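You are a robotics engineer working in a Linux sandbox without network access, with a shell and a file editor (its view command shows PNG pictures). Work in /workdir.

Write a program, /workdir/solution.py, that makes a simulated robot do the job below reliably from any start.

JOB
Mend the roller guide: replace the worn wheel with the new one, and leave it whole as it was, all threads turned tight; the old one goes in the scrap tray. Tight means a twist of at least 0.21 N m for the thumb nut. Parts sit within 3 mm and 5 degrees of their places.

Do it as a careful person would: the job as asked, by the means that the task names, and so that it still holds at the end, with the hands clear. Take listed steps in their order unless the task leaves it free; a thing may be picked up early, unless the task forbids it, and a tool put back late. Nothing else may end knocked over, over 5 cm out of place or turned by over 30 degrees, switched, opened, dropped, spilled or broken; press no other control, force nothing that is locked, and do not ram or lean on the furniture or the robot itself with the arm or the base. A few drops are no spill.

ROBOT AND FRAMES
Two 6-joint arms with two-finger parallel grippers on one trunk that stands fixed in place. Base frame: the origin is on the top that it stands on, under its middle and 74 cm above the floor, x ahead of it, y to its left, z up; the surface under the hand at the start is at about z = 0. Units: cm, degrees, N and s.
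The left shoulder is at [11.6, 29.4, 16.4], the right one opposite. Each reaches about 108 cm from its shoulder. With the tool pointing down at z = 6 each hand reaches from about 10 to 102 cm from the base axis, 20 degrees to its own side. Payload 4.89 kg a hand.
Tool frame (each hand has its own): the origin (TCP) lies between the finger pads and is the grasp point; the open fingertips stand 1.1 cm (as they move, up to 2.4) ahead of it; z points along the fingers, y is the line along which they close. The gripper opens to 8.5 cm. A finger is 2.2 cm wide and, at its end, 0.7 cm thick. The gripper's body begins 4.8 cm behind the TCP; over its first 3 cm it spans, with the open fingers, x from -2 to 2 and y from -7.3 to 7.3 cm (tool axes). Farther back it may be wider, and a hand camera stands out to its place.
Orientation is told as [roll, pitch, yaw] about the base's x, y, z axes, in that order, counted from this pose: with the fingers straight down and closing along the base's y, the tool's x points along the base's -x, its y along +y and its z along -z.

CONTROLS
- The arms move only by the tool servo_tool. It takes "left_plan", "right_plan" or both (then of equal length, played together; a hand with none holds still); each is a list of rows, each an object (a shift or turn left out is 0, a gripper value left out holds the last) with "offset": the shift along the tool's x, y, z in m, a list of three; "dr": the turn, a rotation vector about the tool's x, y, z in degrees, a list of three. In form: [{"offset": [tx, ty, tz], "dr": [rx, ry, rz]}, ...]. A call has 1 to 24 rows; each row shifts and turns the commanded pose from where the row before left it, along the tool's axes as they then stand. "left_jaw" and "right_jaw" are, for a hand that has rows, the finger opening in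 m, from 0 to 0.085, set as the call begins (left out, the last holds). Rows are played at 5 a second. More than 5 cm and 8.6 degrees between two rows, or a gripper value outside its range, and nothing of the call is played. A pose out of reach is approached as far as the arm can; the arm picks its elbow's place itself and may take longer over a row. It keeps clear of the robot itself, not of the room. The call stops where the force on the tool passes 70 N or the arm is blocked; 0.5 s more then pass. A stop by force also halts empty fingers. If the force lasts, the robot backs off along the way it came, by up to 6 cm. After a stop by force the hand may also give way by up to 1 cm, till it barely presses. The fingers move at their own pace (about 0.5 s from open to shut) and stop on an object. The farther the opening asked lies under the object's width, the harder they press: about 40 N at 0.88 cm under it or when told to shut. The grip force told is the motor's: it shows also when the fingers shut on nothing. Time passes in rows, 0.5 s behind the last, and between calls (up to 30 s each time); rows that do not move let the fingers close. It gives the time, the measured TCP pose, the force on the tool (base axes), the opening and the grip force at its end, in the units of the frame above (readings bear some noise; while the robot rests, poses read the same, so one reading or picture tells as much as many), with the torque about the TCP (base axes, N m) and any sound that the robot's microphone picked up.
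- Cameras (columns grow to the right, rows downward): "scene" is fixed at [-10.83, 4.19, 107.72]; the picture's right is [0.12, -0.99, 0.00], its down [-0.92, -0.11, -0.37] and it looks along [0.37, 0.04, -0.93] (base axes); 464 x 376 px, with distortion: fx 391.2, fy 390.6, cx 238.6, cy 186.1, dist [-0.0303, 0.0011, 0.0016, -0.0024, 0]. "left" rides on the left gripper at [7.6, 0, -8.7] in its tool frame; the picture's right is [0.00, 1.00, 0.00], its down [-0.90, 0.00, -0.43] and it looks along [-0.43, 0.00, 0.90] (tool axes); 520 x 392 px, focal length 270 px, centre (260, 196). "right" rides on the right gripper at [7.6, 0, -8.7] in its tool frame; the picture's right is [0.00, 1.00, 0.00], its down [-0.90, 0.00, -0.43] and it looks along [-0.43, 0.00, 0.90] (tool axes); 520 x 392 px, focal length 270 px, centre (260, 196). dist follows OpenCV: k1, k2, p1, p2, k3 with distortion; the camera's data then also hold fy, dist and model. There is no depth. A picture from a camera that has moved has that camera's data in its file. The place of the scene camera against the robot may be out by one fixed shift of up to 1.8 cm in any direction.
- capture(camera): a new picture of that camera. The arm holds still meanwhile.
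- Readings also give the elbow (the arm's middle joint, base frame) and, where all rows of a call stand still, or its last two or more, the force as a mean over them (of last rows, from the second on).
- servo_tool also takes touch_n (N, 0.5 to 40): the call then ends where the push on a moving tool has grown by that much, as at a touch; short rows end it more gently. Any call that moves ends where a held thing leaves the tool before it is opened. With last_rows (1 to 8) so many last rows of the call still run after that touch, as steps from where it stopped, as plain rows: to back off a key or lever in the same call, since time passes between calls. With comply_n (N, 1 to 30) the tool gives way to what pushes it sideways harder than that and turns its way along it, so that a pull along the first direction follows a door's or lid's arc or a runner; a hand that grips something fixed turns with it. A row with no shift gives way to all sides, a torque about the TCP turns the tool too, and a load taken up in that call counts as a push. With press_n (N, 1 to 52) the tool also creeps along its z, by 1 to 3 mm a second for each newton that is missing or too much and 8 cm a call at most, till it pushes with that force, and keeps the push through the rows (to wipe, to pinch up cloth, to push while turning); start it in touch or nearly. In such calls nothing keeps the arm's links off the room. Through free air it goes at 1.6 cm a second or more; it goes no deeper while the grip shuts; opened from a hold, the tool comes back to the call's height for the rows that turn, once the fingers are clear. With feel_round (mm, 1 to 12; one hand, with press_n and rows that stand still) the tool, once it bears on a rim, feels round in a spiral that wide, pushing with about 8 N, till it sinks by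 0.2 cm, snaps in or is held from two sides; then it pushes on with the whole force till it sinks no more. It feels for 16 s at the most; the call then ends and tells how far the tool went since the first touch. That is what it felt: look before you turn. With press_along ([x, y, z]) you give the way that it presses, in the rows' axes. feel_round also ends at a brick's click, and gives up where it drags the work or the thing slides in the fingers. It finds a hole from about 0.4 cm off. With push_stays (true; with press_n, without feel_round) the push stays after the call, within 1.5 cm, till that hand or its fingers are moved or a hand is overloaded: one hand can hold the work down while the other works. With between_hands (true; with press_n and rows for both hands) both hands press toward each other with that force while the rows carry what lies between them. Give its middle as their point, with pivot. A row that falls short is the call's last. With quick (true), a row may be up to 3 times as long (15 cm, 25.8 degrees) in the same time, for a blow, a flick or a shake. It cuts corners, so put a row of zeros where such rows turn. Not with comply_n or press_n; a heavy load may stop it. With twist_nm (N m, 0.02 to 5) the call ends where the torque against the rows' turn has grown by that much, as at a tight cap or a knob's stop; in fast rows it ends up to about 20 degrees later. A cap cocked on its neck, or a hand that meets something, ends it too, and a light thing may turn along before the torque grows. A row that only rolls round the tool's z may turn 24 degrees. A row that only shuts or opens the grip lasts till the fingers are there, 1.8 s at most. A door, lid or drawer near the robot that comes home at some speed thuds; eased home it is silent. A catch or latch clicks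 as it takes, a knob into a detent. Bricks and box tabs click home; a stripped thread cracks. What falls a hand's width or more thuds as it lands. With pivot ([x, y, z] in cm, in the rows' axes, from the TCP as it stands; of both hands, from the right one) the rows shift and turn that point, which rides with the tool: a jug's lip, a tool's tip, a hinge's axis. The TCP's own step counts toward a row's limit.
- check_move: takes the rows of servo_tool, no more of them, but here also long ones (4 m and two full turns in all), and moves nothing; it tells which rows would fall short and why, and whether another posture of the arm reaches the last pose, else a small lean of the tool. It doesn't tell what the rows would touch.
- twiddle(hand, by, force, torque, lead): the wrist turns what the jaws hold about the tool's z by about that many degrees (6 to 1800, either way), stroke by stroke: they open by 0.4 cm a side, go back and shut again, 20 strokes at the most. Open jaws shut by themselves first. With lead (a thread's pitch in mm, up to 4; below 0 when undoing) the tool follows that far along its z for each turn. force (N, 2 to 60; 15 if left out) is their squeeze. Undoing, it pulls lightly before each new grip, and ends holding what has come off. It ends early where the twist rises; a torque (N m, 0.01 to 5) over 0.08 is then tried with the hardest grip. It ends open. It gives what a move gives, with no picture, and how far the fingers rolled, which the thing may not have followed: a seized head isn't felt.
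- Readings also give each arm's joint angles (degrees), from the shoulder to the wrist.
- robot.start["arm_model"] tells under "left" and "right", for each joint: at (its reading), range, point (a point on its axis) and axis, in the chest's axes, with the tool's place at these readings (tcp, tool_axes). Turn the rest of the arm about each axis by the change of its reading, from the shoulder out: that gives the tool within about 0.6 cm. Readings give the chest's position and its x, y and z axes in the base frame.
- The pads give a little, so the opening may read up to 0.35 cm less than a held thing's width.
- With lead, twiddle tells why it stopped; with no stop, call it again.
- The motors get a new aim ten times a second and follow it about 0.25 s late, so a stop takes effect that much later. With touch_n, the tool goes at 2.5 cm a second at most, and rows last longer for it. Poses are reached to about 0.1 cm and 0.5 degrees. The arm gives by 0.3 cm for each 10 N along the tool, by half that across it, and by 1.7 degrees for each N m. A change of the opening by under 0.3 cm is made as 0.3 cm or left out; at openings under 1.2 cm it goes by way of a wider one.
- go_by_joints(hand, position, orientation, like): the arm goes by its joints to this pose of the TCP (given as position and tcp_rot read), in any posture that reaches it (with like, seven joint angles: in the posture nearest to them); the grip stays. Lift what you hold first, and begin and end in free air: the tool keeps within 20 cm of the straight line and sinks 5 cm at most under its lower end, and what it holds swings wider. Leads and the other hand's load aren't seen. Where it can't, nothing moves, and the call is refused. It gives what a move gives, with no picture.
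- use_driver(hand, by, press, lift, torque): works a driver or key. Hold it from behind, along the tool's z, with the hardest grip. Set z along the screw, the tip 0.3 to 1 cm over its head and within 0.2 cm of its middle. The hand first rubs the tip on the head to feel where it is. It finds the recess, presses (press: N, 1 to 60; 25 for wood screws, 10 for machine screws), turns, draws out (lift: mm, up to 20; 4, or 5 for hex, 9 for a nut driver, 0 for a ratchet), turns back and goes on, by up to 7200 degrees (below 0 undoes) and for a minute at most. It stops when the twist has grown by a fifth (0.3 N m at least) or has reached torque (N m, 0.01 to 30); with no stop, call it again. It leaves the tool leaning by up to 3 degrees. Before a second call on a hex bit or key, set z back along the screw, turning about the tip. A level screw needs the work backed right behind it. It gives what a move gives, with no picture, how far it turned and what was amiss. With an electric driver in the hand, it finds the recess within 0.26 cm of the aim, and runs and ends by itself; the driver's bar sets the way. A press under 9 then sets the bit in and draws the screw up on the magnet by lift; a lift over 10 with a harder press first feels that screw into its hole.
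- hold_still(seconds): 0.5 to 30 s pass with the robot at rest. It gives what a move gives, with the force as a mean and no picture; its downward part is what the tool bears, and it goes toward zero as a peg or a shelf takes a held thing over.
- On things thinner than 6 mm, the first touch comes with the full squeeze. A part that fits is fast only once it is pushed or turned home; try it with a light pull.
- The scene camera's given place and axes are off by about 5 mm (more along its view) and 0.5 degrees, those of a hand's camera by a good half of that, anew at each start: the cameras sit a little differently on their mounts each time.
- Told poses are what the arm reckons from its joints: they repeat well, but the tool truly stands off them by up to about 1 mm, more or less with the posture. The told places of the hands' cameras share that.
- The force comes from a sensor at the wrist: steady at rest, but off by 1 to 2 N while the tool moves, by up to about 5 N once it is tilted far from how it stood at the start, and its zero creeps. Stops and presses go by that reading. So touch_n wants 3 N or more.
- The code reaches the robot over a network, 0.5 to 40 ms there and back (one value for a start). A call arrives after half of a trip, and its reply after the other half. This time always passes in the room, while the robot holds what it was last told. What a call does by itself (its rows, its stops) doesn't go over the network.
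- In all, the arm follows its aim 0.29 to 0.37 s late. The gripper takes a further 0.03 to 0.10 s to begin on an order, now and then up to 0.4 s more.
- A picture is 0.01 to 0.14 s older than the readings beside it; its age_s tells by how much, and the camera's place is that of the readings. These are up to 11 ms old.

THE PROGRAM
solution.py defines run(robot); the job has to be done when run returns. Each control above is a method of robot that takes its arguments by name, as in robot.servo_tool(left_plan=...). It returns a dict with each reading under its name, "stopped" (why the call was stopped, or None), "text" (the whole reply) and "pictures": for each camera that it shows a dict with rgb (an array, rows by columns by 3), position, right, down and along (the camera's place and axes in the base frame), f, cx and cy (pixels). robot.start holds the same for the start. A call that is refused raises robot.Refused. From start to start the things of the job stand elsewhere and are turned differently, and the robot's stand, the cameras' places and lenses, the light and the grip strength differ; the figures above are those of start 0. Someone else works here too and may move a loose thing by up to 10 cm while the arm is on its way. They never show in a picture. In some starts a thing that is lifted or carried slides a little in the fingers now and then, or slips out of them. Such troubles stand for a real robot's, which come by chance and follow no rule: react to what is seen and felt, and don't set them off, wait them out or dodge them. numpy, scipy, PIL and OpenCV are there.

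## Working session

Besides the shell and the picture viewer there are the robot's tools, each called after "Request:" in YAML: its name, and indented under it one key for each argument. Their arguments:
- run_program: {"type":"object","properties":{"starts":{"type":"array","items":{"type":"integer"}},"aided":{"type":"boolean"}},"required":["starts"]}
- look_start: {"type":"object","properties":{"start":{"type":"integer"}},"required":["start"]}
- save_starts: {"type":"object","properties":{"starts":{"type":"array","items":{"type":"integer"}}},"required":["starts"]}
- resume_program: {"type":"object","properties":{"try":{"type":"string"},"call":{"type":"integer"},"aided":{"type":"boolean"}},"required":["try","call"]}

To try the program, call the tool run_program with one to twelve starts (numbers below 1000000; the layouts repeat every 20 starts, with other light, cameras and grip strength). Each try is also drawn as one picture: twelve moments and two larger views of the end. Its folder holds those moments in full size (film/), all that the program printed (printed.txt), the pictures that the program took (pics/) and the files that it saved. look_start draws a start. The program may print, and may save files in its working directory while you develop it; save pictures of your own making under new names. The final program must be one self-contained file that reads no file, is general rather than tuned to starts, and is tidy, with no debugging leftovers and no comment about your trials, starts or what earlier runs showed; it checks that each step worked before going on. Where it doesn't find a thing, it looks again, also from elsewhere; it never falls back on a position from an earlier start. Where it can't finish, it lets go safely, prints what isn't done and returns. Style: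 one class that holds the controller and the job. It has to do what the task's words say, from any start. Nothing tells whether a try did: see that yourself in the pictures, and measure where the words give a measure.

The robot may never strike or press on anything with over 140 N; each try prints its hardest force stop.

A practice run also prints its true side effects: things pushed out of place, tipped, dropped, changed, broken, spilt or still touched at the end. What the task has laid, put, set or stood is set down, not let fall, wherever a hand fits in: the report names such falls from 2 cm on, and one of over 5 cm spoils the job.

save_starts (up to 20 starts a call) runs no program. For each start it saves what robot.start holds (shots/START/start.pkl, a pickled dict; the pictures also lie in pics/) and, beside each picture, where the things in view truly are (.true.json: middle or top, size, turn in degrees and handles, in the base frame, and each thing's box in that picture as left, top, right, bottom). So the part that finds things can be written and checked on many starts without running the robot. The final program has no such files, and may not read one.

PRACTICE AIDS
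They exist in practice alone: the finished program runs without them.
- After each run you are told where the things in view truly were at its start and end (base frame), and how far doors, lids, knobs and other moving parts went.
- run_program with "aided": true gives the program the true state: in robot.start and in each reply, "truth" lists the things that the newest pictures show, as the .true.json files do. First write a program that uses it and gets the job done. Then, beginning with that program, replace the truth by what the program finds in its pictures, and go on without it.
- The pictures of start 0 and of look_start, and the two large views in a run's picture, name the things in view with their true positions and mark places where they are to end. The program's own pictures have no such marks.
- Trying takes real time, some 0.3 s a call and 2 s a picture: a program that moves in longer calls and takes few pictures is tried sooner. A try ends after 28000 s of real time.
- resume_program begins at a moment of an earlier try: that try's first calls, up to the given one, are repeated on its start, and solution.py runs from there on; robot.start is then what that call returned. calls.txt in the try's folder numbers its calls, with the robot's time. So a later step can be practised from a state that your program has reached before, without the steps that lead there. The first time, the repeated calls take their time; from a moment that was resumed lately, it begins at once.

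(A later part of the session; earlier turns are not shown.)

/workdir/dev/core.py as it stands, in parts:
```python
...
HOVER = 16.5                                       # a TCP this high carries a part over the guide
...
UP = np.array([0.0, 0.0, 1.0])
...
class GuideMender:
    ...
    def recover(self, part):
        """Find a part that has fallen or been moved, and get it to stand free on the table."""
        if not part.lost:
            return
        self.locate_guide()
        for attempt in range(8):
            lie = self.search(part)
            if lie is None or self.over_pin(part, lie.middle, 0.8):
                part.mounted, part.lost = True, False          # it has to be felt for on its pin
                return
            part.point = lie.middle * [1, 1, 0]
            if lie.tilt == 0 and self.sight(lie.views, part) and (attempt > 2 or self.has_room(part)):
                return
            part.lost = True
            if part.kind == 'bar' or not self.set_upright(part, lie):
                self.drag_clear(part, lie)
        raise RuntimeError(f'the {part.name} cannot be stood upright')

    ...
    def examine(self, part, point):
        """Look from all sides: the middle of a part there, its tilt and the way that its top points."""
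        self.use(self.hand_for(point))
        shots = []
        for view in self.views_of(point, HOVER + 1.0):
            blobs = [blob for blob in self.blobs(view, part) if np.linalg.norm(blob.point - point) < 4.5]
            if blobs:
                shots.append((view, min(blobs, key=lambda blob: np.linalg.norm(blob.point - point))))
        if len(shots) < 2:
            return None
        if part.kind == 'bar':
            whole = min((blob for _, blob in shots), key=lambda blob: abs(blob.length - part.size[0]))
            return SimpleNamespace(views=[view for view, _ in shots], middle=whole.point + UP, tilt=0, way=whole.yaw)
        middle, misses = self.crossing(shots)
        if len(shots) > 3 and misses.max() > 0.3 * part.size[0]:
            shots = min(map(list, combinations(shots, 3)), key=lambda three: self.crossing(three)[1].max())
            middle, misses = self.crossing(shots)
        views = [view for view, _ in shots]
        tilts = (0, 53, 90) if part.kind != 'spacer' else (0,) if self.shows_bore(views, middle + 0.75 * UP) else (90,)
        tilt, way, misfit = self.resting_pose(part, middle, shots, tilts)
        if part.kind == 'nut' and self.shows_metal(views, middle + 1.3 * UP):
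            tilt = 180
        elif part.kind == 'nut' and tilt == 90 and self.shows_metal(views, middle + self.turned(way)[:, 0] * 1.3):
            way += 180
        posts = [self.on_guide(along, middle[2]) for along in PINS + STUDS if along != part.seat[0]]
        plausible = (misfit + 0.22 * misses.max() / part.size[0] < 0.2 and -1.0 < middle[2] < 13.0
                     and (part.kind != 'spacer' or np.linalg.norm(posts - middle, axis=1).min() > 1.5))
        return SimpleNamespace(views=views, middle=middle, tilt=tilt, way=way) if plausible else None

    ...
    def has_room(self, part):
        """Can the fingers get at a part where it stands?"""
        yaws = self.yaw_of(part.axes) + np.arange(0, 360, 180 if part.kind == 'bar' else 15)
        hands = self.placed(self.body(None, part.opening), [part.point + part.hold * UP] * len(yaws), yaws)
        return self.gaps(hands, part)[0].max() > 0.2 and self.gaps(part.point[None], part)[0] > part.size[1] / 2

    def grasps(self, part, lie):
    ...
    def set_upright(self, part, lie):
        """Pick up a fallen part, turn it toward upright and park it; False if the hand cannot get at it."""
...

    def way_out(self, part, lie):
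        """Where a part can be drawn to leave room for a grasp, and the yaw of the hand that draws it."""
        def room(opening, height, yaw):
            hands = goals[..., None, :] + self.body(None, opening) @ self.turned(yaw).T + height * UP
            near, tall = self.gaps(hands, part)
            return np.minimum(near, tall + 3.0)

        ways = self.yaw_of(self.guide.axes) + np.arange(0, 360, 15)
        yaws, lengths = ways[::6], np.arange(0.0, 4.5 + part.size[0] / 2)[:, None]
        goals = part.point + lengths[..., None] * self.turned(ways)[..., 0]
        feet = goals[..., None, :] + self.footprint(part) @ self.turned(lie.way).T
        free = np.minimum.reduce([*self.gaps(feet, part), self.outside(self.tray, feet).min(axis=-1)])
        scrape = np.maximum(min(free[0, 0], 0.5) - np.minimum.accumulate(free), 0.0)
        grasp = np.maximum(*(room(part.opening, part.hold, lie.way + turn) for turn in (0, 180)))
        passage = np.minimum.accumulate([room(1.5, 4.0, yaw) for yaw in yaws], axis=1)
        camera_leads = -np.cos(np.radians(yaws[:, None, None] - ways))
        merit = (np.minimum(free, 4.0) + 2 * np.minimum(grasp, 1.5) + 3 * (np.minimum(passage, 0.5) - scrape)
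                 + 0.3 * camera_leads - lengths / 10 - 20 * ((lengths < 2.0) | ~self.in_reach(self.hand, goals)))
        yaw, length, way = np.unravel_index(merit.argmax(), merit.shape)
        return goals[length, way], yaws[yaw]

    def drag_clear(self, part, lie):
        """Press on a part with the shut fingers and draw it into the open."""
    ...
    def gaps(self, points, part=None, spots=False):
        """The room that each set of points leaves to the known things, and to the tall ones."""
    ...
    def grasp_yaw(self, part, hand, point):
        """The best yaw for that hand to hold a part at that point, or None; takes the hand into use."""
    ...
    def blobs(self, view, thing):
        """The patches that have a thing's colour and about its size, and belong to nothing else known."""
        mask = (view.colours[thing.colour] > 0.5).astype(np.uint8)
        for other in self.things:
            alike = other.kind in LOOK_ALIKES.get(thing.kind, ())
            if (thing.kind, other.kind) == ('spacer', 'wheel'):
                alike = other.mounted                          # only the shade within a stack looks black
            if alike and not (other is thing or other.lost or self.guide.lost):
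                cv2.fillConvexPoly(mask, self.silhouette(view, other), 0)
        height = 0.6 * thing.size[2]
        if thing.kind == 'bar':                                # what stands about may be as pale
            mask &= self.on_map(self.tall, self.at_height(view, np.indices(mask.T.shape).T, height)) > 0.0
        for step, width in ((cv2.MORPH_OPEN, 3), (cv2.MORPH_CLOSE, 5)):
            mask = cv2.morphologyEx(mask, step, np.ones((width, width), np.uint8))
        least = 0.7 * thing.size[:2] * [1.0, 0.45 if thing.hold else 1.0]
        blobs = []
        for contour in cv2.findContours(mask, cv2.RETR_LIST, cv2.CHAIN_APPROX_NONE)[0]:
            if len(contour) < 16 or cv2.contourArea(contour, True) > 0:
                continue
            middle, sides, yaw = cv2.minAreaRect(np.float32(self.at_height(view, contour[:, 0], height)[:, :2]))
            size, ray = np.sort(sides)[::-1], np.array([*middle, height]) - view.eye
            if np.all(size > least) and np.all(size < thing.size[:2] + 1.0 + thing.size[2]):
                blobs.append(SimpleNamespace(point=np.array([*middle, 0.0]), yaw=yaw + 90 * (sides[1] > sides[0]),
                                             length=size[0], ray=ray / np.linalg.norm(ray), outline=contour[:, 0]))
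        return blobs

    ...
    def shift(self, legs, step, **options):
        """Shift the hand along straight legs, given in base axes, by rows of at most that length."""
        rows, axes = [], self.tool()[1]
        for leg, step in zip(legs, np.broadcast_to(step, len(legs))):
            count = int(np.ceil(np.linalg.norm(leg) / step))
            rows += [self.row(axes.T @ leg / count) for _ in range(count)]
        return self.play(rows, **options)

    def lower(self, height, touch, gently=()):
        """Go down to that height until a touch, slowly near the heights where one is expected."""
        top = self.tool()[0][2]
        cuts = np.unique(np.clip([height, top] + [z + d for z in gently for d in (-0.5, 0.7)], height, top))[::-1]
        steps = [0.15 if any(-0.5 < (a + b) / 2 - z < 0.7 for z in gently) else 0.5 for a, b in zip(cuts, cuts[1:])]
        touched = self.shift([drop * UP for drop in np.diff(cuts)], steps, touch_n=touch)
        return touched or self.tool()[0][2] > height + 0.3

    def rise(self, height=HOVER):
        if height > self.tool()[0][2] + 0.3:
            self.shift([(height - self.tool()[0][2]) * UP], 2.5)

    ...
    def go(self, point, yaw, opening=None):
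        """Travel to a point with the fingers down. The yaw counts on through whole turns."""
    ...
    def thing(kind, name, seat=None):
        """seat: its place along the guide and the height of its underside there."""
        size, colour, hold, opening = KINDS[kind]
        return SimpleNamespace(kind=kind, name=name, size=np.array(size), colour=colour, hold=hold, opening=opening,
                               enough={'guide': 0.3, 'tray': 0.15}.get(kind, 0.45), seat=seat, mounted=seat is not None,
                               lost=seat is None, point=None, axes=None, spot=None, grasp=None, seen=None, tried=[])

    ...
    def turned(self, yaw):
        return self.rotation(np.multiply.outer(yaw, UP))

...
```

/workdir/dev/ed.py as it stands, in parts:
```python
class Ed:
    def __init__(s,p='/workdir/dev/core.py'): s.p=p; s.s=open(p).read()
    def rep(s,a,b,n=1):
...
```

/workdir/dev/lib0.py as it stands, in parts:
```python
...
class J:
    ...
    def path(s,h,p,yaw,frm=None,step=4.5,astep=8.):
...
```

```bash
cd /workdir; sed -n 900,1300p dev/core.py; cat dev/t18.py dev/t17.py dev/exp_slip.py
```

```text
        return (tool.T @ (found.point - tcp), tool.T @ found.axes) if found.score > 0.3 else None

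    # ------------------------------------------------------------------ pictures

    def look(self):
        view = self.digest(self.robot.capture(camera=self.hand)['pictures'][self.hand])
        table = cv2.morphologyEx(view.colours['table'], cv2.MORPH_OPEN, np.ones((7, 7), np.uint8))
        self.bare |= self.sample(table, self.project(view, self.map_cells())) > 0.7
        return view

    def digest(self, picture):
        """A picture with its camera, and soft masks of colours as judged against the green table."""
        rgb = np.asarray(picture['rgb'], np.float32)
        soft = cv2.GaussianBlur(rgb, (0, 0), 0.9) + 6
        red, blue = np.log(soft[..., 0] / soft[..., 1]), np.log(soft[..., 2] / soft[..., 1])
        green = (red + blue < -0.22) & (np.abs(red - blue) < 0.4) & (soft[..., 1] > 45)
        table = np.median(soft[green], axis=0) if green.sum() > 500 else np.float32([102, 120, 96])
        red, blue = red - np.log(table[0] / table[1]), blue - np.log(table[2] / table[1])
        light = (soft / table * np.float32([0.85, 1.0, 0.8])).max(axis=2)

        def ramp(values, none, full):
            return np.clip((values - none) / (full - none), 0, 1)

        tint = np.abs(red - blue)
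        warm = ramp(red - blue, 0.3, 0.5) * ramp(red, 0.25, 0.4)
        crimson = ramp(blue + 0.4 * red, 0.2, 0.32) * ramp(red, 0.5, 0.7)
        colours = {
            'table': ramp(red + blue, 0.24, 0.14) * ramp(tint, 0.19, 0.13)
            * ramp(light, 0.25, 0.35) * ramp(light, 1.9, 1.6),
            'pale': ramp(red + blue, 0.16, 0.28) * ramp(tint, 0.36, 0.24) * ramp(light, 0.3, 0.45),
            'blue': ramp(blue - red, 0.25, 0.42) * ramp(blue, 0.3, 0.42),
            'red': warm * crimson,
            'orange': warm * (1 - crimson) * ramp(light, 0.6, 0.8),
            'brown': ramp(red - blue, 0.2, 0.35) * (1 - crimson) * ramp(light, 1.0, 0.8),
        }
        colours['black'] = (1 - colours['table']) * ramp(tint, 0.4, 0.25) * ramp(light, 1.1, 0.85)
        colours['assembly'] = np.minimum(sum(colours[name] for name in ('pale', 'blue', 'orange', 'brown')),
                                         1 - cv2.dilate(colours['red'], np.ones((9, 9), np.uint8)))
        view = SimpleNamespace(
            rgb=cv2.GaussianBlur(rgb, (0, 0), 0.7), colours=colours, focal=picture['f'],
            centre=np.array([picture['cx'], picture['cy']]),
            told=(np.array(picture['position']), np.array([picture[k] for k in ('right', 'down', 'along')])))
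        view.eye, view.axes = self.camera(view, self.mount[self.hand])
        return view

    def camera(self, view, mount):
        eye, axes = view.told
        return eye + mount[:3] @ axes, self.rotation(mount[3:]).T @ axes

    def project(self, view, points, mount=None):
        eye, axes = (view.eye, view.axes) if mount is None else self.camera(view, mount)
        seen = (points - eye) @ axes.T
        return view.centre + view.focal * seen[..., :2] / np.maximum(seen[..., 2:], 0.01)

    @staticmethod
    def at_height(view, pixels, height):
        """The points at that height which these pixels show; very far off for those near the horizon."""
        rays = (pixels - view.centre) / view.focal @ view.axes[:2] + view.axes[2]
        return view.eye + rays * (height - view.eye[2]) / np.where(rays[..., 2:] < -0.2, rays[..., 2:], -0.01)

    @staticmethod
    def colour(view, name):
        return 1 - view.colours[name[4:]] if name.startswith('not ') else view.colours[name]

    @staticmethod
    def sample(image, pixels):
        pixels = np.clip(pixels, -10, 2000).astype(np.float32)
        return cv2.remap(image.astype(np.float32), pixels[..., 0], pixels[..., 1], cv2.INTER_LINEAR)

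    def outlines(self, thing, eye, around):
        """A thing's edges seen from eye, in its own axes: points, normals, colours within and without."""
        def solid(points, normals, depth):
            near = np.sum((eye - points) * normals, axis=1) > 0
            return points - depth * near[:, None] * UP, normals

        def knob(shift):
            points, normals = self.circle(1.545, 2.32)
            return (*solid(points + shift, normals, 1.18), 'blue', around or 'not blue')

        if thing.kind == 'guide':
            lines = [(*self.rectangle(31.0, 6.36, 1.35), 'pale', 'table')]
            if not self.mount[self.hand].any():
                around = None
                lines += [(*self.rectangle(30.1, 2.85, BAR_SEAT + 1.25), 'pale', 'not pale')]
                lines += [knob([along, 0.0, NUT_SEAT]) for along in STUDS]
            return lines
        if thing.kind == 'tray':
            return [(*solid(*self.rectangle(*thing.size), thing.size[2]), 'red', 'not red')]
        if thing.kind == 'nut':
            return [knob(0.0)]
        if thing.kind == 'bar':
            rim, normals = self.circle(0.55, 1.2, 12)
            holes = np.vstack([rim + [along, 0.0, 0.0] for along in PINS])
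            return [(*self.rectangle(30.1, 2.85, 1.25), 'pale', around or 'not pale'),
                    (holes, -np.tile(normals, (3, 1)), 'pale', 'anything')]
        around = around or 'not ' + thing.colour
        if thing.kind == 'spacer':
            return [(*solid(*self.circle(1.1, 1.8), 1.8), 'black', around)]
        lines = [(*solid(*self.circle(2.555, 2.1), 1.75), thing.colour, around)]
        if thing.kind == 'wheel':
            lines.append((*self.circle(1.5, 2.23), 'not orange', 'orange'))
        return lines

    def edges(self, view, mount, points, across, inner, outer, reach):
        """Search across an outline for the step from one colour to the other, to a part of a pixel."""
        pixels = self.project(view, points, mount)
        along = self.project(view, points + 0.01 * across, mount) - pixels
        normals = along[:, ::-1] * [-1, 1] / (np.linalg.norm(along, axis=1, keepdims=True) + 1e-9)
        steps = np.arange(-reach - 3, reach + 3.1, 0.5)
        lines = pixels[:, None] + steps[:, None] * normals[:, None]
        slope = 2 * np.linalg.norm(np.gradient(self.sample(view.rgb, lines), axis=1), axis=2)
        suits = self.sample(self.colour(view, inner), lines)[:, :-12]
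        if outer != 'anything':
            suits = suits * self.sample(self.colour(view, outer), lines)[:, 12:]
        each, best = np.arange(len(points)), np.argmax(suits * np.sqrt(slope[:, 6:-6]), axis=1)
        peak = slope[each[:, None], best[:, None] + np.arange(3, 10)]
        peak = (peak - peak.min(axis=1, keepdims=True)) ** 2 + 1e-6
        distance = steps[best + 6] + peak @ np.arange(-1.5, 1.6, 0.5) / peak.sum(axis=1)
        shown = np.all((lines > 1) & (lines < np.array(view.rgb.shape[1::-1]) - 2), axis=(1, 2))
        good = shown & (suits[each, best] > 0.4) & (slope[each, best + 6] > 3)
        return (pixels + distance[:, None] * normals)[good], normals[good], points[good]

    def match(self, views, thing, loose, mount=(0.0,) * 6, at=None, around=None, reach=8):
        """Fit a thing's outlines to the edges in the views.

        loose and mount tell how far its pose (shift and turn in its own axes) and the camera's seat
        may be expected to differ. The score is the share of the outlines that lies on edges.
        """
        point, axes = at or (thing.point, thing.axes)
        spread = np.array([*loose, *mount], float)
        free = np.diag(spread)[spread > 0]
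        guess = np.zeros(len(free))

        def posed(guess):
            change = guess @ free
            return point + axes @ change[:3], axes @ self.rotation(change[3:6]), self.mount[self.hand] + change[6:]

        def misses(guess):
            origin, frame, seat = posed(guess)
            return np.concatenate([np.sum((self.project(view, origin + local @ frame.T, seat) - pixels) * normals, 1)
                                   for view, pixels, normals, local in pairs])

        for reach in (reach, reach / 2, 3, 2):
            origin, frame, seat = posed(guess)
            pairs, total = [], 0
            for view in views:
                for local, normals, inner, outer in self.outlines(thing, (view.eye - origin) @ frame, around):
                    pixels, across, points = self.edges(view, seat, origin + local @ frame.T,
                                                        np.cross(UP, normals) @ frame.T, inner, outer, reach)
                    pairs.append((view, pixels, across, (points - origin) @ frame))
                    total += len(local)
            miss = misses(guess)
            slopes = np.stack([misses(guess + 1e-3 * unit) - miss for unit in np.eye(len(free))], axis=1) / 1e-3
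            step = np.zeros(len(free))
            for width in (reach, reach / 2, reach / 4, reach / 4, reach / 4):
                weighted = slopes.T / (1 + ((miss + slopes @ step) / width) ** 2)
                step = -np.linalg.solve(weighted @ slopes + np.eye(len(free)), weighted @ miss + guess)
            guess = guess + step
        origin, frame, seat = posed(guess)
        return SimpleNamespace(point=origin, axes=frame, mount=seat, score=np.sum(np.abs(misses(guess)) < 1.0) / total)

    # ------------------------------------------------------------------ moving

    def play(self, rows, jaw=None, **options):
        """Play rows with the working hand; True if a touch or twist that was asked for ended them."""
        if jaw is not None:
            options[f'{self.hand}_jaw'] = jaw / 100
        for first in range(0, len(rows), 24):
            self.state = self.robot.servo_tool(**{f'{self.hand}_plan': rows[first:first + 24]}, **options)
            if self.held and self.width() < self.empty:
                part, self.held = self.held, None
                part.point = self.tool()[0] * [1, 1, 0]
                part.mounted = self.over_pin(part, part.point, 2.0)
                part.lost = not part.mounted
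                raise self.Mishap('it slipped out of the fingers')
            if self.state['stopped']:
                if options.keys() & {'touch_n', 'twist_nm', 'feel_round'}:
                    return True
                self.knocks += 1
                raise (self.Mishap if self.knocks < 3 else RuntimeError)(f'the arm stopped ({self.state["stopped"]})')
        return False

    def set_jaw(self, opening):
        self.play([STILL], opening)

    def row(self, offset, turn=(0.0, 0.0, 0.0)):
        return {'offset': [float(v) / 100 for v in offset], 'dr': [float(v) for v in turn]}

    def rows_through(self, poses):
        rows = []
        for (point, axes), (next_point, next_axes) in zip([self.tool()] + poses, poses):
            rows.append(self.row(axes.T @ (next_point - point),
                                 Rotation.from_matrix(axes.T @ next_axes).as_rotvec(degrees=True)))
        return rows

    def roll(self, angle, step, pitch=0.0):
        """Rows that roll the tool, clockwise seen from above, following a thread of that pitch."""
        count = int(np.ceil(abs(angle) / step))
        return [self.row(UP * pitch * angle / count / 360, UP * angle / count) for _ in range(count)]

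    def shift(self, legs, step, **options):
        """Shift the hand along straight legs, given in base axes, by rows of at most that length."""
        rows, axes = [], self.tool()[1]
        for leg, step in zip(legs, np.broadcast_to(step, len(legs))):
            count = int(np.ceil(np.linalg.norm(leg) / step))
            rows += [self.row(axes.T @ leg / count) for _ in range(count)]
        return self.play(rows, **options)

    def lower(self, height, touch, gently=()):
        """Go down to that height until a touch, slowly near the heights where one is expected."""
        top = self.tool()[0][2]
        cuts = np.unique(np.clip([height, top] + [z + d for z in gently for d in (-0.5, 0.7)], height, top))[::-1]
        steps = [0.15 if any(-0.5 < (a + b) / 2 - z < 0.7 for z in gently) else 0.5 for a, b in zip(cuts, cuts[1:])]
        touched = self.shift([drop * UP for drop in np.diff(cuts)], steps, touch_n=touch)
        return touched or self.tool()[0][2] > height + 0.3

    def rise(self, height=HOVER):
        if height > self.tool()[0][2] + 0.3:
            self.shift([(height - self.tool()[0][2]) * UP], 2.5)

    def lean(self, pitch):
        """Pitch the hand about the line along which it closes; the camera's side goes up."""
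        axes = self.turned(self.yaw()) @ self.rotation([0.0, pitch, 0.0]) @ DOWN
        if axes[:, 2] @ self.tool()[1][:, 2] < np.cos(np.radians(3.0)):
            self.settle(self.tool()[0], axes)

    def straight(self, point, axes, step, share=1.0):
        """Poses on the straight way to a pose, or on that share of the way."""
        now, frame = self.tool()
        turn = Rotation.from_matrix(frame.T @ axes).as_rotvec(degrees=True)
        count = int(max(np.linalg.norm(point - now) / step, np.linalg.norm(turn) / 8.4)) + 1
        return [(now + (point - now) * t, frame @ self.rotation(turn * t))
                for t in share * np.arange(1, count + 1) / count]

    def settle(self, point, axes):
        """Go straight to a pose nearby and correct what the arm falls short of."""
        for share in (1.0, 0.7, 0.7, 0.7, 0.7):
            now, frame = self.tool()
            if (np.linalg.norm((point - now) * [1, 1, 0.5]) < 0.05
                    and Rotation.from_matrix(frame.T @ axes).magnitude() < np.radians(0.35)):
                return
            self.play(self.rows_through(self.straight(point, axes, 2.0, share)) + [STILL] * 2)
        if np.linalg.norm(point - self.tool()[0]) > 0.3:
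            raise self.Mishap('the hand does not get to its place')

    def route(self, point, yaw, step, turn):
        """Legs (points and yaws) of a way round the arm's base; a part is carried as low as is safe."""
        start, base = self.tool()[0], self.arm(self.hand)[0]
        ends = np.array([[np.linalg.norm(p[:2] - base), np.arctan2(*(p[:2] - base)[::-1]), p[2], a]
                         for p, a in ((start, self.yaw()), (point, yaw))])
        length = np.linalg.norm((ends[1] - ends[0]) * [1.0, ends[:, 0].max(), 0.0, 0.3])
        radius, angle, floor, yaws = np.linspace(*ends, int(length / 1.2) + 2).T
        radius = np.minimum(radius, (max(start[0], point[0], AHEAD) - base[0]) / np.maximum(np.cos(angle), 0.01))
        flat = np.c_[base + radius[:, None] * np.c_[np.cos(angle), np.sin(angle)], 0 * radius]
        shape = self.body(self.held, self.width())
        margin = min(1.5, self.gaps(self.placed(shape, [start, point], ends[:, 3]))[1].min() - 0.6)
        needed, sweep = np.zeros(len(flat)), self.placed(shape, flat, yaws)
        for z in np.arange(4.0, TALL + 7.0, 1.5):
            near, tall = self.gaps(sweep + z * UP)
            needed[(near < 1.0) | (tall < margin)] = z + 1.5
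        needed[[0, -1]] = np.maximum(needed[[0, -1]], ends[:, 2])
        way = np.linspace(0.0, length, len(flat))
        slopes = needed - 1.3 * np.maximum(np.abs(way - way[:, None]) - 2.0, 0.0)
        heights = np.maximum(slopes.max(axis=1), min(floor.min(), self.held.hold + 4.0) if self.held else floor)
        path = np.c_[flat[:, :2], heights, yaws]
        legs = []
        for leg in (np.array([[*start, yaws[0]], path[0]]), path, np.array([path[-1], [*point, yaw]])):
            moves = np.diff(leg, axis=0)
            effort = np.r_[0.0, np.cumsum(np.maximum(np.linalg.norm(moves[:, :3], axis=1) / step,
                                                     np.abs(moves[:, 3]) / turn))]
            if effort[-1] > 0.01:
                marks = np.linspace(0.0, effort[-1], int(effort[-1]) + 2)[1:]
                poses = np.array([np.interp(marks, effort, values) for values in leg.T]).T
                legs.append((poses[:, :3], poses[:, 3]))
        return legs

    def go(self, point, yaw, opening=None):
        """Travel to a point with the fingers down. The yaw counts on through whole turns."""
        point = np.array(point, float)
        if opening is not None and abs(opening - self.width()) < 0.3:
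            opening = None
        for points, yaws in self.route(point, yaw, 4.4, 7.8):
            first, *rest = zip(points, self.turned(yaws) @ DOWN)
            self.play(self.rows_through(self.straight(*first, 4.9) + rest), opening)
            opening = None
        self.play([STILL], opening)
        if np.linalg.norm(self.tool()[0] - point) > 1.5:
            raise self.Mishap('the hand does not get to its place')

    def can_reach(self, point, yaw, pitch=0.0, above=7.0):
        """Can the hand travel to a place above that point, pitch there and come down?"""
        legs = self.route(point + above * UP, yaw, 25.0, 60.0)
        poses = [(p, self.turned(a) @ DOWN) for points, yaws in legs for p, a in zip(points, yaws)]
        poses += [(point + z * UP, self.turned(yaw) @ self.rotation([0.0, pitch, 0.0]) @ DOWN) for z in (above, 0.0)]
        reply = self.robot.check_move(**{f'{self.hand}_plan': self.rows_through(poses)})
        return 'every row is in reach' in reply['text']

    def use(self, hand):
        """Make that hand the working one; the other swings back out of its way."""
        if hand != self.hand:
            base = self.arm(self.hand)[0]
            rest = np.array([*(base + [-33.0, 23.0 * np.sign(base[1])]), 62.0])
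            self.go(rest, self.heading(rest))
            self.hand = hand

    # ------------------------------------------------------------------ readings and geometry

    def tool(self):
        angles = self.state[f'{self.hand}_tcp_rot']
        return (np.array(self.state[f'{self.hand}_position'], float),
                Rotation.from_euler('xyz', angles, degrees=True).as_matrix() @ DOWN)

    def yaw(self):
        joints = self.state[f'{self.hand}_joint angles']
        rolled = (joints[0] - joints[6]) * (1 if self.hand == 'right' else -1)
        return self.nearest(self.yaw_of(self.tool()[1] @ DOWN), 360, rolled)

    def width(self):
        return self.state[f'{self.hand}_gripper_width']

    def force(self):
        if f'{self.hand}_mean force' not in self.state:
            self.play([STILL] * 2)
        return np.array(self.state[f'{self.hand}_mean force'], float)

    def twist(self):
        """The torque against tightening."""
        return self.state[f'{self.hand}_wrist_torque'][2]

    def held_pose(self):
        (tcp, axes), (offset, lie) = self.tool(), self.held.grasp
        return tcp + axes @ offset, axes @ lie

    def arm(self, hand):
        """Where an arm stands, and how far its tool lies to the left of the arm's plane."""
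        model = self.robot.start['arm_model'][hand]
        base = np.array(model['point'][0])
        return base[:2] + self.robot.start['chest position'][:2], (model['tcp'] - base) @ model['axis'][1]

    def in_reach(self, hand, points, reach=REACH):
        radius = np.linalg.norm(points[..., :2] - self.arm(hand)[0], axis=-1)
        return (radius > reach[0]) & (radius < reach[1])

    def heading(self, point, hand=None):
        """The yaw at which the wrist is in the middle of its roll, with the hand at that point."""
        base, aside = self.arm(hand or self.hand)
        x, y = (point[..., :2] - base).T
        return np.degrees(np.arctan2(y, x) - np.arcsin(np.clip(aside / np.hypot(x, y), -1, 1)))

    def within_roll(self, yaw, point):
        middle = self.heading(point)
        return np.clip(self.nearest(yaw, 360, middle), middle - 170, middle + 170)

    def on_guide(self, along, height, aside=0.0):
        return self.guide.point + self.guide.axes @ [along, aside, height]

    @staticmethod
    def thing(kind, name, seat=None):
        """seat: its place along the guide and the height of its underside there."""
        size, colour, hold, opening = KINDS[kind]
        return SimpleNamespace(kind=kind, name=name, size=np.array(size), colour=colour, hold=hold, opening=opening,
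                               enough={'guide': 0.3, 'tray': 0.15}.get(kind, 0.45), seat=seat, mounted=seat is not None,
                               lost=seat is None, point=None, axes=None, spot=None, grasp=None, seen=None, tried=[])

    @staticmethod
    def circle(radius, height, count=48):
        angles = np.arange(count) * 2 * np.pi / count
        normals = np.c_[np.cos(angles), np.sin(angles), np.zeros(count)]
        return radius * normals + height * UP, normals

    def drum(self, radius, bottom, top):
        return np.vstack([self.circle(radius, height, 24)[0] for height in (bottom, top)])

    @staticmethod
    def rectangle(length, width, height):
        points, normals = [], []
        for normal, out, span in (((1, 0, 0), length, width), ((0, 1, 0), width, length),
                                  ((-1, 0, 0), length, width), ((0, -1, 0), width, length)):
            steps = np.linspace(0.4 - span / 2, span / 2 - 0.4, int(8 + 1.5 * span))[:, None]
            points.append(np.multiply(normal, out / 2) + steps * np.cross(UP, normal) + height * UP)
            normals.append(np.tile(normal, (len(steps), 1)))
        return np.vstack(points), np.vstack(normals)

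    @staticmethod
    def rotation(vector):
        return Rotation.from_rotvec(vector, degrees=True).as_matrix()

    def turned(self, yaw):
        return self.rotation(np.multiply.outer(yaw, UP))

    @staticmethod
    def yaw_of(axes):
        return np.degrees(np.arctan2(axes[1, 0], axes[0, 0]))

    @staticmethod
    def nearest(angle, period, to):
        return angle + period * np.round((to - angle) / period)


def run(robot):
    GuideMender(robot).run()
from t15 import *
def state(run,n):
    run='/workdir/runs/'+run
    T=pickle.load(open(run+'/truth.pkl','rb')); E=pickle.load(open(run+'/exam.pkl','rb'))
    m,F=world(run); wanted=[m.guide,m.tray,m.new]; k=0
    for f in F:
        d=load(f); v=see(m,d)
        if d['position'][2]>38: wanted=[t for t in wanted if not m.sight([v],t)]
        else:
            k+=1
            if k==6: break
    m.map_tall_things(); m.mount=T[-1][4]
    return m,{t[0]:f for t,f in zip(T,F)}
if __name__=='__main__':
    m,F=state('028_start182',0); ims=[]
    m.bar.mounted=False; m.bar.lost=True
    for n in (608,617,621,625,629,632,635,639):
        v=see(m,load(F[n])); im=v.rgb.astype(np.uint8).copy()
        t=m.on_map(m.tall,m.at_height(v,np.indices((520,392)).T,0.72))<=0
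        im[t]=im[t]*[1,.6,.6]
        for b in m.blobs(v,m.bar): cv2.polylines(im,[np.int32(b.outline)],True,(255,255,0),1); print(n,b.point,b.length,b.yaw)
        ims.append(cv2.resize(im,None,fx=.75,fy=.75,interpolation=cv2.INTER_AREA))
    Image.fromarray(np.vstack([np.hstack(ims[:4]),np.hstack(ims[4:])])).save('m.png')
from t15 import *
rows=[]
for x in exams(['027']):
    if x.run!='027_start152' or not (x.n<380 ) or x.n<300: continue
    m,part,V=setup(x); row=[]
    for v in V:
        im=v.rgb.astype(np.uint8).copy()
        for b in m.blobs(v,part): cv2.polylines(im,[np.int32(b.outline)],True,(255,255,0),1); print(x.n,b.point,b.length,b.yaw)
        row.append(cv2.resize(im,None,fx=.75,fy=.75,interpolation=cv2.INTER_AREA))
    while len(row)<4: row.append(0*row[0])
    rows.append(np.hstack(row))
Image.fromarray(np.vstack(rows)).save('m.png')

def run(robot):
    import zlib
    rng = np.random.default_rng(zlib.crc32(robot.start['text'].encode()) + 1)
    p = _Proxy(robot); p.m = m = GuideMender(p)
    done = set(); play = GuideMender.play; go = GuideMender.go; state = {'go': False, 'phase': 0}
    def go2(self, *a, **k):
        state['go'] = True
        try: return go(self, *a, **k)
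        finally: state['go'] = False
    def play2(self, rows, jaw=None, **o):
        part = self.held
        if part and state['go'] and len(rows) > 3 and not part.lost:
            if part.kind == 'worn wheel': state['phase'] = 1
            key = (part.name, state['phase'])
            if key not in done:
                done.add(key)
                if rng.random() < 0.4:
                    f = rng.uniform(0, 0.6) if state['phase'] == 0 or part.kind == 'worn wheel' else rng.uniform(0.3, 0.9)
                    k = min(int(f * len(rows)), 8) if f < 0.3 else int(f * len(rows))
                    if k: play(self, rows[:k])
                    _w('DROP', part.name, self.tool()[0])
                    self.held = None
                    play(self, rows[k:k + 1], part.size[1] + 0.8)
                    self.held = part
                    return play(self, [STILL], part.size[1] - 0.7)
        return play(self, rows, jaw, **o)
    GuideMender.go, GuideMender.play = go2, play2
    global _print
    pr = _print
    _print = lambda *a: pr(a[0][:110]) if 'slipped' not in a[0] else None
    try:
        m.run()
    except Exception:
        _w(_tb.format_exc()); pr(_tb.format_exc()[-500:])
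```

```bash
cd /workdir; sed -i 's/self.at_height(view, np.indices(mask.T.shape).T, height)) > 0.0/self.at_height(view, np.indices(mask.T.shape).T, height)) > 1.0/' dev/core.py; grep -n "np.indices(mask.T.shape)" dev/core.py; sed -i 's/0.72))<=0$/0.72))<=1/' dev/t18.py; cd dev; python t18.py; ls -la m.png; cat t15.py | head -60
```

```text
870:            mask &= self.on_map(self.tall, self.at_height(view, np.indices(mask.T.shape).T, height)) > 1.0
617 [82.91 25.97  0.  ] 27.595800399780273 3.579254627227783
617 [49.25  9.55  0.  ] 30.475099563598633 92.20476245880127
621 [48.99  9.37  0.  ] 30.555782318115234 92.3912832736969
625 [49.42  9.34  0.  ] 30.694494247436523 92.61165237426758
629 [49.22  9.15  0.  ] 30.699495315551758 92.25041604042053
632 [101.22  26.26   0.  ] 26.924243927001953 0.07586764544248581
632 [49.49  9.32  0.  ] 30.688777923583984 92.06506299972534
-rw-r--r-- 1 agent agent 996618 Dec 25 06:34 m.png
from t10 import *
import re
def world(run):
    m=GuideMender(Fake(0)); F=sorted((f for f in glob.glob(run+'/pics/*.png') if 'scene' not in f and not f.split('/')[-1].startswith('000')),key=lambda f:int(f.split('/')[-1].split('_')[0]))
    return m,F
cache={}
def setup(x):
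    run='/workdir/runs/'+x.run
    if run not in cache:
        m,F=world(run); wanted=[m.guide,m.tray,m.new]; n=0
        for f in F:
            d=load(f); v=see(m,d)
            if d['position'][2]>38: wanted=[t for t in wanted if not m.sight([v],t)]
            else:
                n+=1
                if n==6: break
        m.map_tall_things(); cache[run]=(m.tall,m.bare)
    m,part,V=redo(x); m.tall=cache[run][0]; m.things=x.others; m.tray=x.others[1]
    part.seat=(0.0,4.1) if x.kind!='nut' else (13.2,9.4)
    return m,part,V
if __name__=='__main__':
  for x in exams(sys.argv[1:]):
    L=open(f'/workdir/runs/{x.run}/log.txt').read()
    i=L.index(f'  # {x.n} capture'); j=L.index('> examine',i); k=L.find('> examine',j+10)
    seg=L[j:k if k>0 else None]; m1=re.search(r'\n(drag_clear|set_upright[^\n]*\n(?:  #[^\n]*check[^\n]*\n)*drag_clear|pick_up|close_in|park)',seg)
    if not (m1 and 'drag_clear' in m1.group(1)): continue
    m,part,V=setup(x); lie=m.examine(part,x.point)
    if lie is None: print(x.run,x.n,x.kind,'no lie',x.near); continue
    part.point=lie.middle*[1,1,0]; part.lost=True
    if lie.tilt==0: m.sight(lie.views,part)
    t=time.time(); goal,yaw=m.way_out(part,lie); t=time.time()-t
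    G=m.guide; loc=lambda p:((p-G.point)@G.axes)[:2].round(1)
    p0=part.point; part.point=goal; part.axes=m.turned(lie.way)
    print(x.run,x.n,x.kind,'tilt',lie.tilt,'way',round(lie.way-m.yaw_of(G.axes))%360,loc(p0),'->',loc(goal),'yaw',round(yaw-m.yaw_of(G.axes)),'room',m.has_room(part),'tall',m.on_map(m.tall,goal).round(1),'free',np.minimum.reduce([*m.gaps(m.placed(m.footprint(part),np.linspace(p0,goal,12),[lie.way]*12),part),m.outside(m.tray,m.placed(m.footprint(part),np.linspace(p0,goal,12),[lie.way]*12)).min(-1)]).min().round(1))
```

View /workdir/dev/m.png

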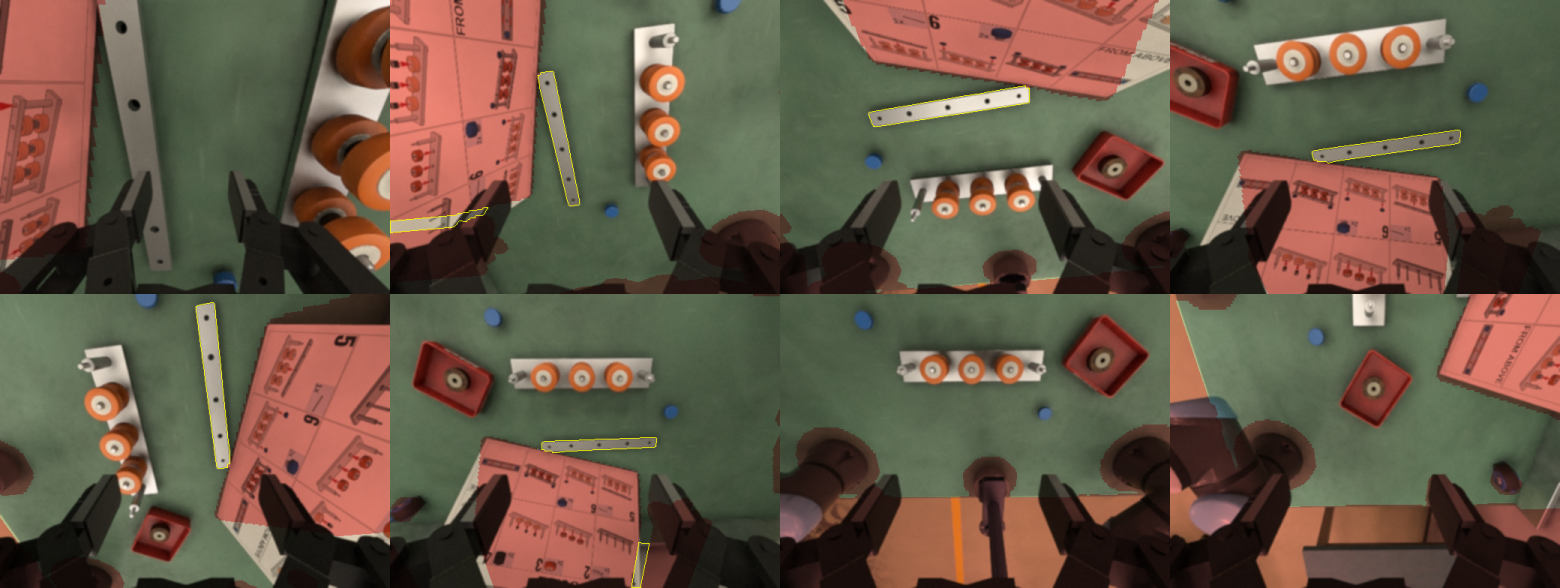

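```bash
cd /workdir/dev; cat ed.py; cat > /tmp/e1.py <<'EOF'
import sys; sys.path.insert(0,'/workdir/dev')
s=open('/workdir/dev/core.py').read()
def rep(a,b):
    global s
    assert s.count(a)==1,(s.count(a),a)
    s=s.replace(a,b)
rep("""            if part.kind == 'bar' or not self.set_upright(part, lie):
                self.drag_clear(part, lie)
""","""            if not (self.tip_over(part, lie) if part.kind == 'bar' else self.set_upright(part, lie)):
                self.drag_clear(part, lie)
""")
rep("""            whole = min((blob for _, blob in shots), key=lambda blob: abs(blob.length - part.size[0]))
            return SimpleNamespace(views=[view for view, _ in shots], middle=whole.point + UP, tilt=0, way=whole.yaw)
""","""            views, blobs = zip(*shots)
            whole = min(blobs, key=lambda blob: abs(blob.size[0] - part.size[0]))
            on_edge = np.median([blob.size[1] for blob in blobs]) < part.size[1] - 0.1
            return SimpleNamespace(views=views, middle=whole.point + UP, tilt=90 * on_edge, way=whole.yaw)
""")
rep("""        return self.gaps(hands, part)[0].max() > 0.2 and self.gaps(part.point[None], part)[0] > part.size[1] / 2
""","""        near, tall = self.gaps(hands, part)
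        return np.minimum(near, tall + 3.0).max() > 0.2 and self.gaps(part.point[None], part)[0] > part.size[1] / 2
""")
rep('''    def way_out(self, part, lie):
''','''    def tip_over(self, bar, lie):
        """Lay flat a bar that stands on its edge; False if it does not, or if the hand has no room for that."""
        bar.axes = self.turned(lie.way)
        yaw = self.grasp_yaw(bar, self.hand, bar.point) if lie.tilt and self.has_room(bar) else None
        if yaw is None:
            return False
        self.go([*bar.point[:2], HOVER], yaw, bar.opening)
        if not self.lower(4.0, touch=5):
            away = bar.axes[:, 1] * np.sign((bar.point - self.guide.point) @ bar.axes[:, 1])
            self.shift([3.5 * away], 0.3, touch_n=8)
        self.rise()
        return True

    def way_out(self, part, lie):
''')
rep("np.all(size < thing.size[:2] + 1.0 + thing.size[2])","np.all(size < 1.05 * thing.size[:2] + 0.9 + thing.size[2])")
rep("length=size[0], ray=ray","size=size, ray=ray")
open('/workdir/dev/core.py','w').write(s)
EOF
python /tmp/e1.py; awk 'length>120' core.py; sed -i 's/b.length/b.size/' t17.py t18.py; python t17.py; python t18.py; grep -n "length" debug.py t10.py | head
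```

```text
class Ed:
    def __init__(s,p='/workdir/dev/core.py'): s.p=p; s.s=open(p).read()
    def rep(s,a,b,n=1):
        assert s.s.count(a)==n,(s.s.count(a),a)
        s.s=s.s.replace(a,b)
    def between(s,start,end,new):
        i=s.s.index(start); j=s.s.index(end,i); s.s=s.s[:i]+new+s.s[j:]
    def save(s): open(s.p,'w').write(s.s); compile(s.s,s.p,'exec')
312 [26.24 -2.66  0.  ] [32.7   1.66] 87.46673583984375
312 [25.61 -3.8   0.  ] [32.    1.73] 87.30916595458984
312 [26.13 -4.99  0.  ] [32.94  1.92] 87.52745056152344
355 [57.   46.13  0.  ] [23.15  4.47] 49.75518798828125
355 [25.8  -5.75  0.  ] [31.9   2.29] 87.39044189453125
617 [82.91 25.97  0.  ] [27.6   4.82] 3.579254627227783
617 [49.25  9.55  0.  ] [30.48  3.2 ] 92.20476245880127
621 [48.99  9.37  0.  ] [30.56  3.37] 92.3912832736969
625 [49.42  9.34  0.  ] [30.69  3.52] 92.61165237426758
629 [49.22  9.15  0.  ] [30.7   3.29] 92.25041604042053
632 [101.22  26.26   0.  ] [26.92  3.99] 0.07586764544248581
632 [49.49  9.32  0.  ] [30.69  3.63] 92.06506299972534
```

```bash
cd /workdir; cp dev/core.py dev/core_v11.py; cat dev/core.py dev/debug.py dev/exp_slip.py > solution.py; python -m py_compile solution.py; ls runs | tail -3
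```

```text
028_start187
028_start192
028_start196
```

Request:
run_program:
  starts: [182,192,152,165]
  aided: true

```text
start 182: the program ran to its end; ended at 1054 s after 693 calls; force stops 0; side effects: none; picture: runs/029_start182/film.png
truly, at the start (base frame, cm): wheel middle [31.5, 12.4, 3.0], turned -90.0 degrees; wheel middle [31.5, 12.4, 7.0], turned -90.0 degrees; wheel middle [17.6, 13.4, 1.1], turned 179.0 degrees; wheel middle [31.5, 5.0, 7.0], turned -90.0 degrees; wheel middle [31.5, -2.4, 3.0], turned -90.0 degrees; wheel middle [31.5, -2.4, 7.0], turned -90.0 degrees; tie bar middle [31.5, 5.0, 8.8], turned -90.0 degrees; thumb nut middle [31.5, 18.2, 10.6], turned -90.0 degrees; thumb nut middle [31.5, -8.2, 10.6], turned -90.0 degrees; worn wheel middle [31.5, 5.0, 3.0], turned -90.0 degrees; scrap top [32.8, -23.5, 0.4], turned -122.0 degrees; leaflet middle [62.5, -2.3, 13.3], turned -105.0 degrees; scrap tray middle [32.8, -23.5, 1.8], turned -122.0 degrees; guide base middle [31.5, 5.0, 5.1], turned -90.0 degrees; tape measure middle [69.0, -47.0, 3.3], turned -70.0 degrees
truly, at the end (base frame, cm): wheel middle [31.3, 12.3, 3.0], turned -90.0 degrees; wheel middle [31.3, 12.3, 7.0], turned -90.0 degrees; wheel middle [31.2, 4.9, 3.0], turned 179.0 degrees; wheel middle [31.2, 4.9, 7.0], turned -46.0 degrees; wheel middle [31.2, -2.5, 3.0], turned -90.0 degrees; wheel middle [31.1, -2.5, 7.0], turned -90.0 degrees; tie bar middle [31.2, 4.9, 8.8], turned -90.0 degrees; thumb nut middle [31.3, 18.1, 10.6], turned 20.0 degrees; thumb nut middle [31.1, -8.3, 10.6], turned -15.0 degrees; worn wheel middle [31.9, -23.5, 1.5], turned 59.0 degrees; scrap top [32.8, -23.5, 0.4], turned -122.0 degrees; guide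 base middle [31.2, 4.9, 5.1], turned -90.0 degrees; scrap tray middle [32.8, -23.5, 1.8], turned -122.0 degrees; leaflet middle [62.5, -2.3, 13.3], turned -105.0 degrees
With the spacer: the fingers did not get it.
The guide is mended.

start 192: the program ran to its end; ended at 2096 s after 1544 calls; force stops 0; side effects: none; picture: runs/029_start192/film.png
truly, at the start (base frame, cm): wheel middle [21.5, 7.4, 3.0], turned -90.0 degrees; wheel middle [21.5, 7.4, 7.0], turned -90.0 degrees; wheel middle [33.5, 9.1, 1.1], turned -22.0 degrees; wheel middle [21.5, 0.0, 7.0], turned -90.0 degrees; wheel middle [21.5, -7.4, 3.0], turned -90.0 degrees; wheel middle [21.5, -7.4, 7.0], turned -90.0 degrees; tie bar middle [21.5, 0.0, 8.8], turned -90.0 degrees; thumb nut middle [21.5, 13.2, 10.6], turned -90.0 degrees; thumb nut middle [21.5, -13.2, 10.6], turned -90.0 degrees; worn wheel middle [21.5, 0.0, 3.0], turned -90.0 degrees; scrap top [28.8, -30.8, 0.4], turned -78.0 degrees; leaflet middle [51.6, 11.1, 13.3], turned -91.0 degrees; scrap tray middle [28.8, -30.8, 1.8], turned -78.0 degrees; tape measure middle [59.0, -52.0, 3.3], turned -70.0 degrees
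truly, at the end (base frame, cm): wheel middle [21.4, 7.4, 3.0], turned -90.0 degrees; wheel middle [21.5, 7.4, 7.0], turned -90.0 degrees; wheel middle [21.4, 0.0, 3.0], turned -22.0 degrees; black spacer middle [18.8, 3.8, 2.4], turned -115.0 degrees; wheel middle [11.4, -14.0, 1.1], turned -135.0 degrees; wheel middle [21.4, -7.4, 7.0], turned -90.0 degrees; tie bar middle [35.3, -12.0, 0.6], turned -71.0 degrees; thumb nut middle [32.7, -54.4, 1.2], turned -49.0 degrees; worn wheel middle [29.0, -31.5, 1.5], turned -15.0 degrees; scrap top [28.8, -30.8, 0.4], turned -78.0 degrees; guide base middle [21.4, 0.0, 5.1], turned -90.0 degrees; leaflet middle [51.6, 11.1, 13.3], turned -91.0 degrees; scrap tray middle [28.8, -30.8, 1.8], turned -78.0 degrees
With the spacer: it is no longer where it was.
With the spacer: the fingers did not get it.
With the spacer: the fingers did not get it.
With the spacer: the fingers did not get it.
With the spacer: the fingers did not get it.
With the spacer: the fingers did not get it.
With the spacer: the fingers did not get it.
Stopped: too many mishaps with the spacer. Not done: fit the spacer; fit the upper wheel; fit the tie bar; fit

start 152: the program ran to its end; ended at 1599 s after 1065 calls; force stops 0; side effects: none; picture: runs/029_start152/film.png
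truly, at the start (base frame, cm): wheel middle [21.5, 7.4, 3.0], turned -90.0 degrees; wheel middle [21.5, 7.4, 7.0], turned -90.0 degrees; wheel middle [33.5, 9.2, 1.1], turned -22.0 degrees; wheel middle [21.5, 0.0, 7.0], turned -90.0 degrees; wheel middle [21.5, -7.4, 3.0], turned -90.0 degrees; wheel middle [21.5, -7.4, 7.0], turned -90.0 degrees; tie bar middle [21.5, 0.0, 8.8], turned -90.0 degrees; thumb nut middle [21.5, 13.2, 10.6], turned -90.0 degrees; thumb nut middle [21.5, -13.2, 10.6], turned -90.0 degrees; worn wheel middle [21.5, 0.0, 3.0], turned -90.0 degrees; scrap top [28.8, -30.8, 0.4], turned -78.0 degrees; leaflet middle [51.6, 11.1, 13.3], turned -91.0 degrees; tape measure middle [59.0, -52.0, 3.3], turned -70.0 degrees; scrap tray middle [28.8, -30.8, 1.8], turned -78.0 degrees
truly, at the end (base frame, cm): wheel middle [21.4, 7.3, 3.0], turned -90.0 degrees; wheel middle [21.4, 7.3, 7.0], turned -90.0 degrees; wheel middle [21.5, -0.1, 3.0], turned -114.0 degrees; wheel middle [21.4, -0.1, 7.0], turned 66.0 degrees; wheel middle [21.4, -7.5, 3.0], turned -90.0 degrees; wheel middle [21.4, -7.5, 7.0], turned -90.0 degrees; tie bar middle [21.4, -0.1, 8.8], turned -90.0 degrees; thumb nut middle [21.4, 13.1, 10.6], turned 33.0 degrees; thumb nut middle [37.8, -32.2, 1.9], turned -50.0 degrees; worn wheel middle [33.7, -29.9, 1.5], turned -8.0 degrees; scrap top [33.3, -30.0, 0.4], turned -69.0 degrees; scrap tray middle [33.3, -30.0, 1.8], turned -69.0 degrees; tape measure middle [59.0, -52.0, 3.3], turned -70.0 degrees
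With the thumb nut 1: the fingers did not get it.
With the thumb nut 1: the fingers did not get it.
With the thumb nut 1: the fingers did not get it.
With the thumb nut 1: the fingers did not get it.
With the thumb nut 1: the fingers did not get it.
With the thumb nut 1: the fingers did not get it.
Stopped: too many mishaps with the thumb nut 1. Not done: fit the thumb nut 1; check the guide.

start 165: the program ran to its end; ended at 2600 s after 1929 calls; force stops 0; side effects: none; picture: runs/029_start165/film.png
truly, at the start (base frame, cm): wheel middle [21.5, 17.4, 3.0], turned -90.0 degrees; wheel middle [21.5, 17.4, 7.0], turned -90.0 degrees; wheel middle [10.7, 20.5, 1.1], turned -76.0 degrees; wheel middle [21.5, 10.0, 7.0], turned -90.0 degrees; wheel middle [21.5, 2.6, 3.0], turned -90.0 degrees; wheel middle [21.5, 2.6, 7.0], turned -90.0 degrees; tie bar middle [21.5, 10.0, 8.8], turned -90.0 degrees; thumb nut middle [21.5, 23.2, 10.6], turned -90.0 degrees; thumb nut middle [21.5, -3.2, 10.6], turned -90.0 degrees; worn wheel middle [21.5, 10.0, 3.0], turned -90.0 degrees; scrap top [10.6, -12.1, 0.4], turned -90.0 degrees; leaflet middle [43.6, 1.3, 13.3], turned -97.0 degrees; guide base middle [21.5, 10.0, 5.1], turned -90.0 degrees
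truly, at the end (base frame, cm): wheel middle [21.4, 17.4, 3.0], turned -90.0 degrees; wheel middle [21.4, 17.4, 7.0], turned -90.0 degrees; wheel middle [21.5, 10.0, 3.0], turned -16.0 degrees; black spacer middle [22.5, -4.9, 2.4], turned -89.0 degrees; wheel middle [11.4, 9.9, 1.1], turned 180.0 degrees; wheel middle [21.4, 2.6, 3.0], turned -90.0 degrees; wheel middle [21.4, 2.6, 7.0], turned -90.0 degrees; tie bar middle [32.6, -29.1, 0.6], turned -60.0 degrees; thumb nut middle [32.6, 31.0, 1.2], turned -171.0 degrees; thumb nut middle [41.4, -28.8, 1.2], turned -66.0 degrees; worn wheel middle [10.6, -11.4, 1.5], turned -180.0 degrees; scrap top [10.6, -12.1, 0.4], turned -90.0 degrees; guide base middle [21.4, 10.0, 5.1], turned -90.0 degrees; leaflet middle [43.6, 1.3, 13.3], turned -97.0 degrees; scrap tray middle [10.6, -12.1, 1.8], turned -90.0 degrees
With the spacer: the fingers did not get it.
With the spacer: the fingers did not get it.
With the spacer: the fingers did not get it.
With the spacer: the fingers did not get it.
With the spacer: the fingers did not get it.
With the spacer: the fingers did not get it.
Stopped: too many mishaps with the spacer. Not done: fit the spacer; fit the upper wheel; fit the tie bar; fit
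```

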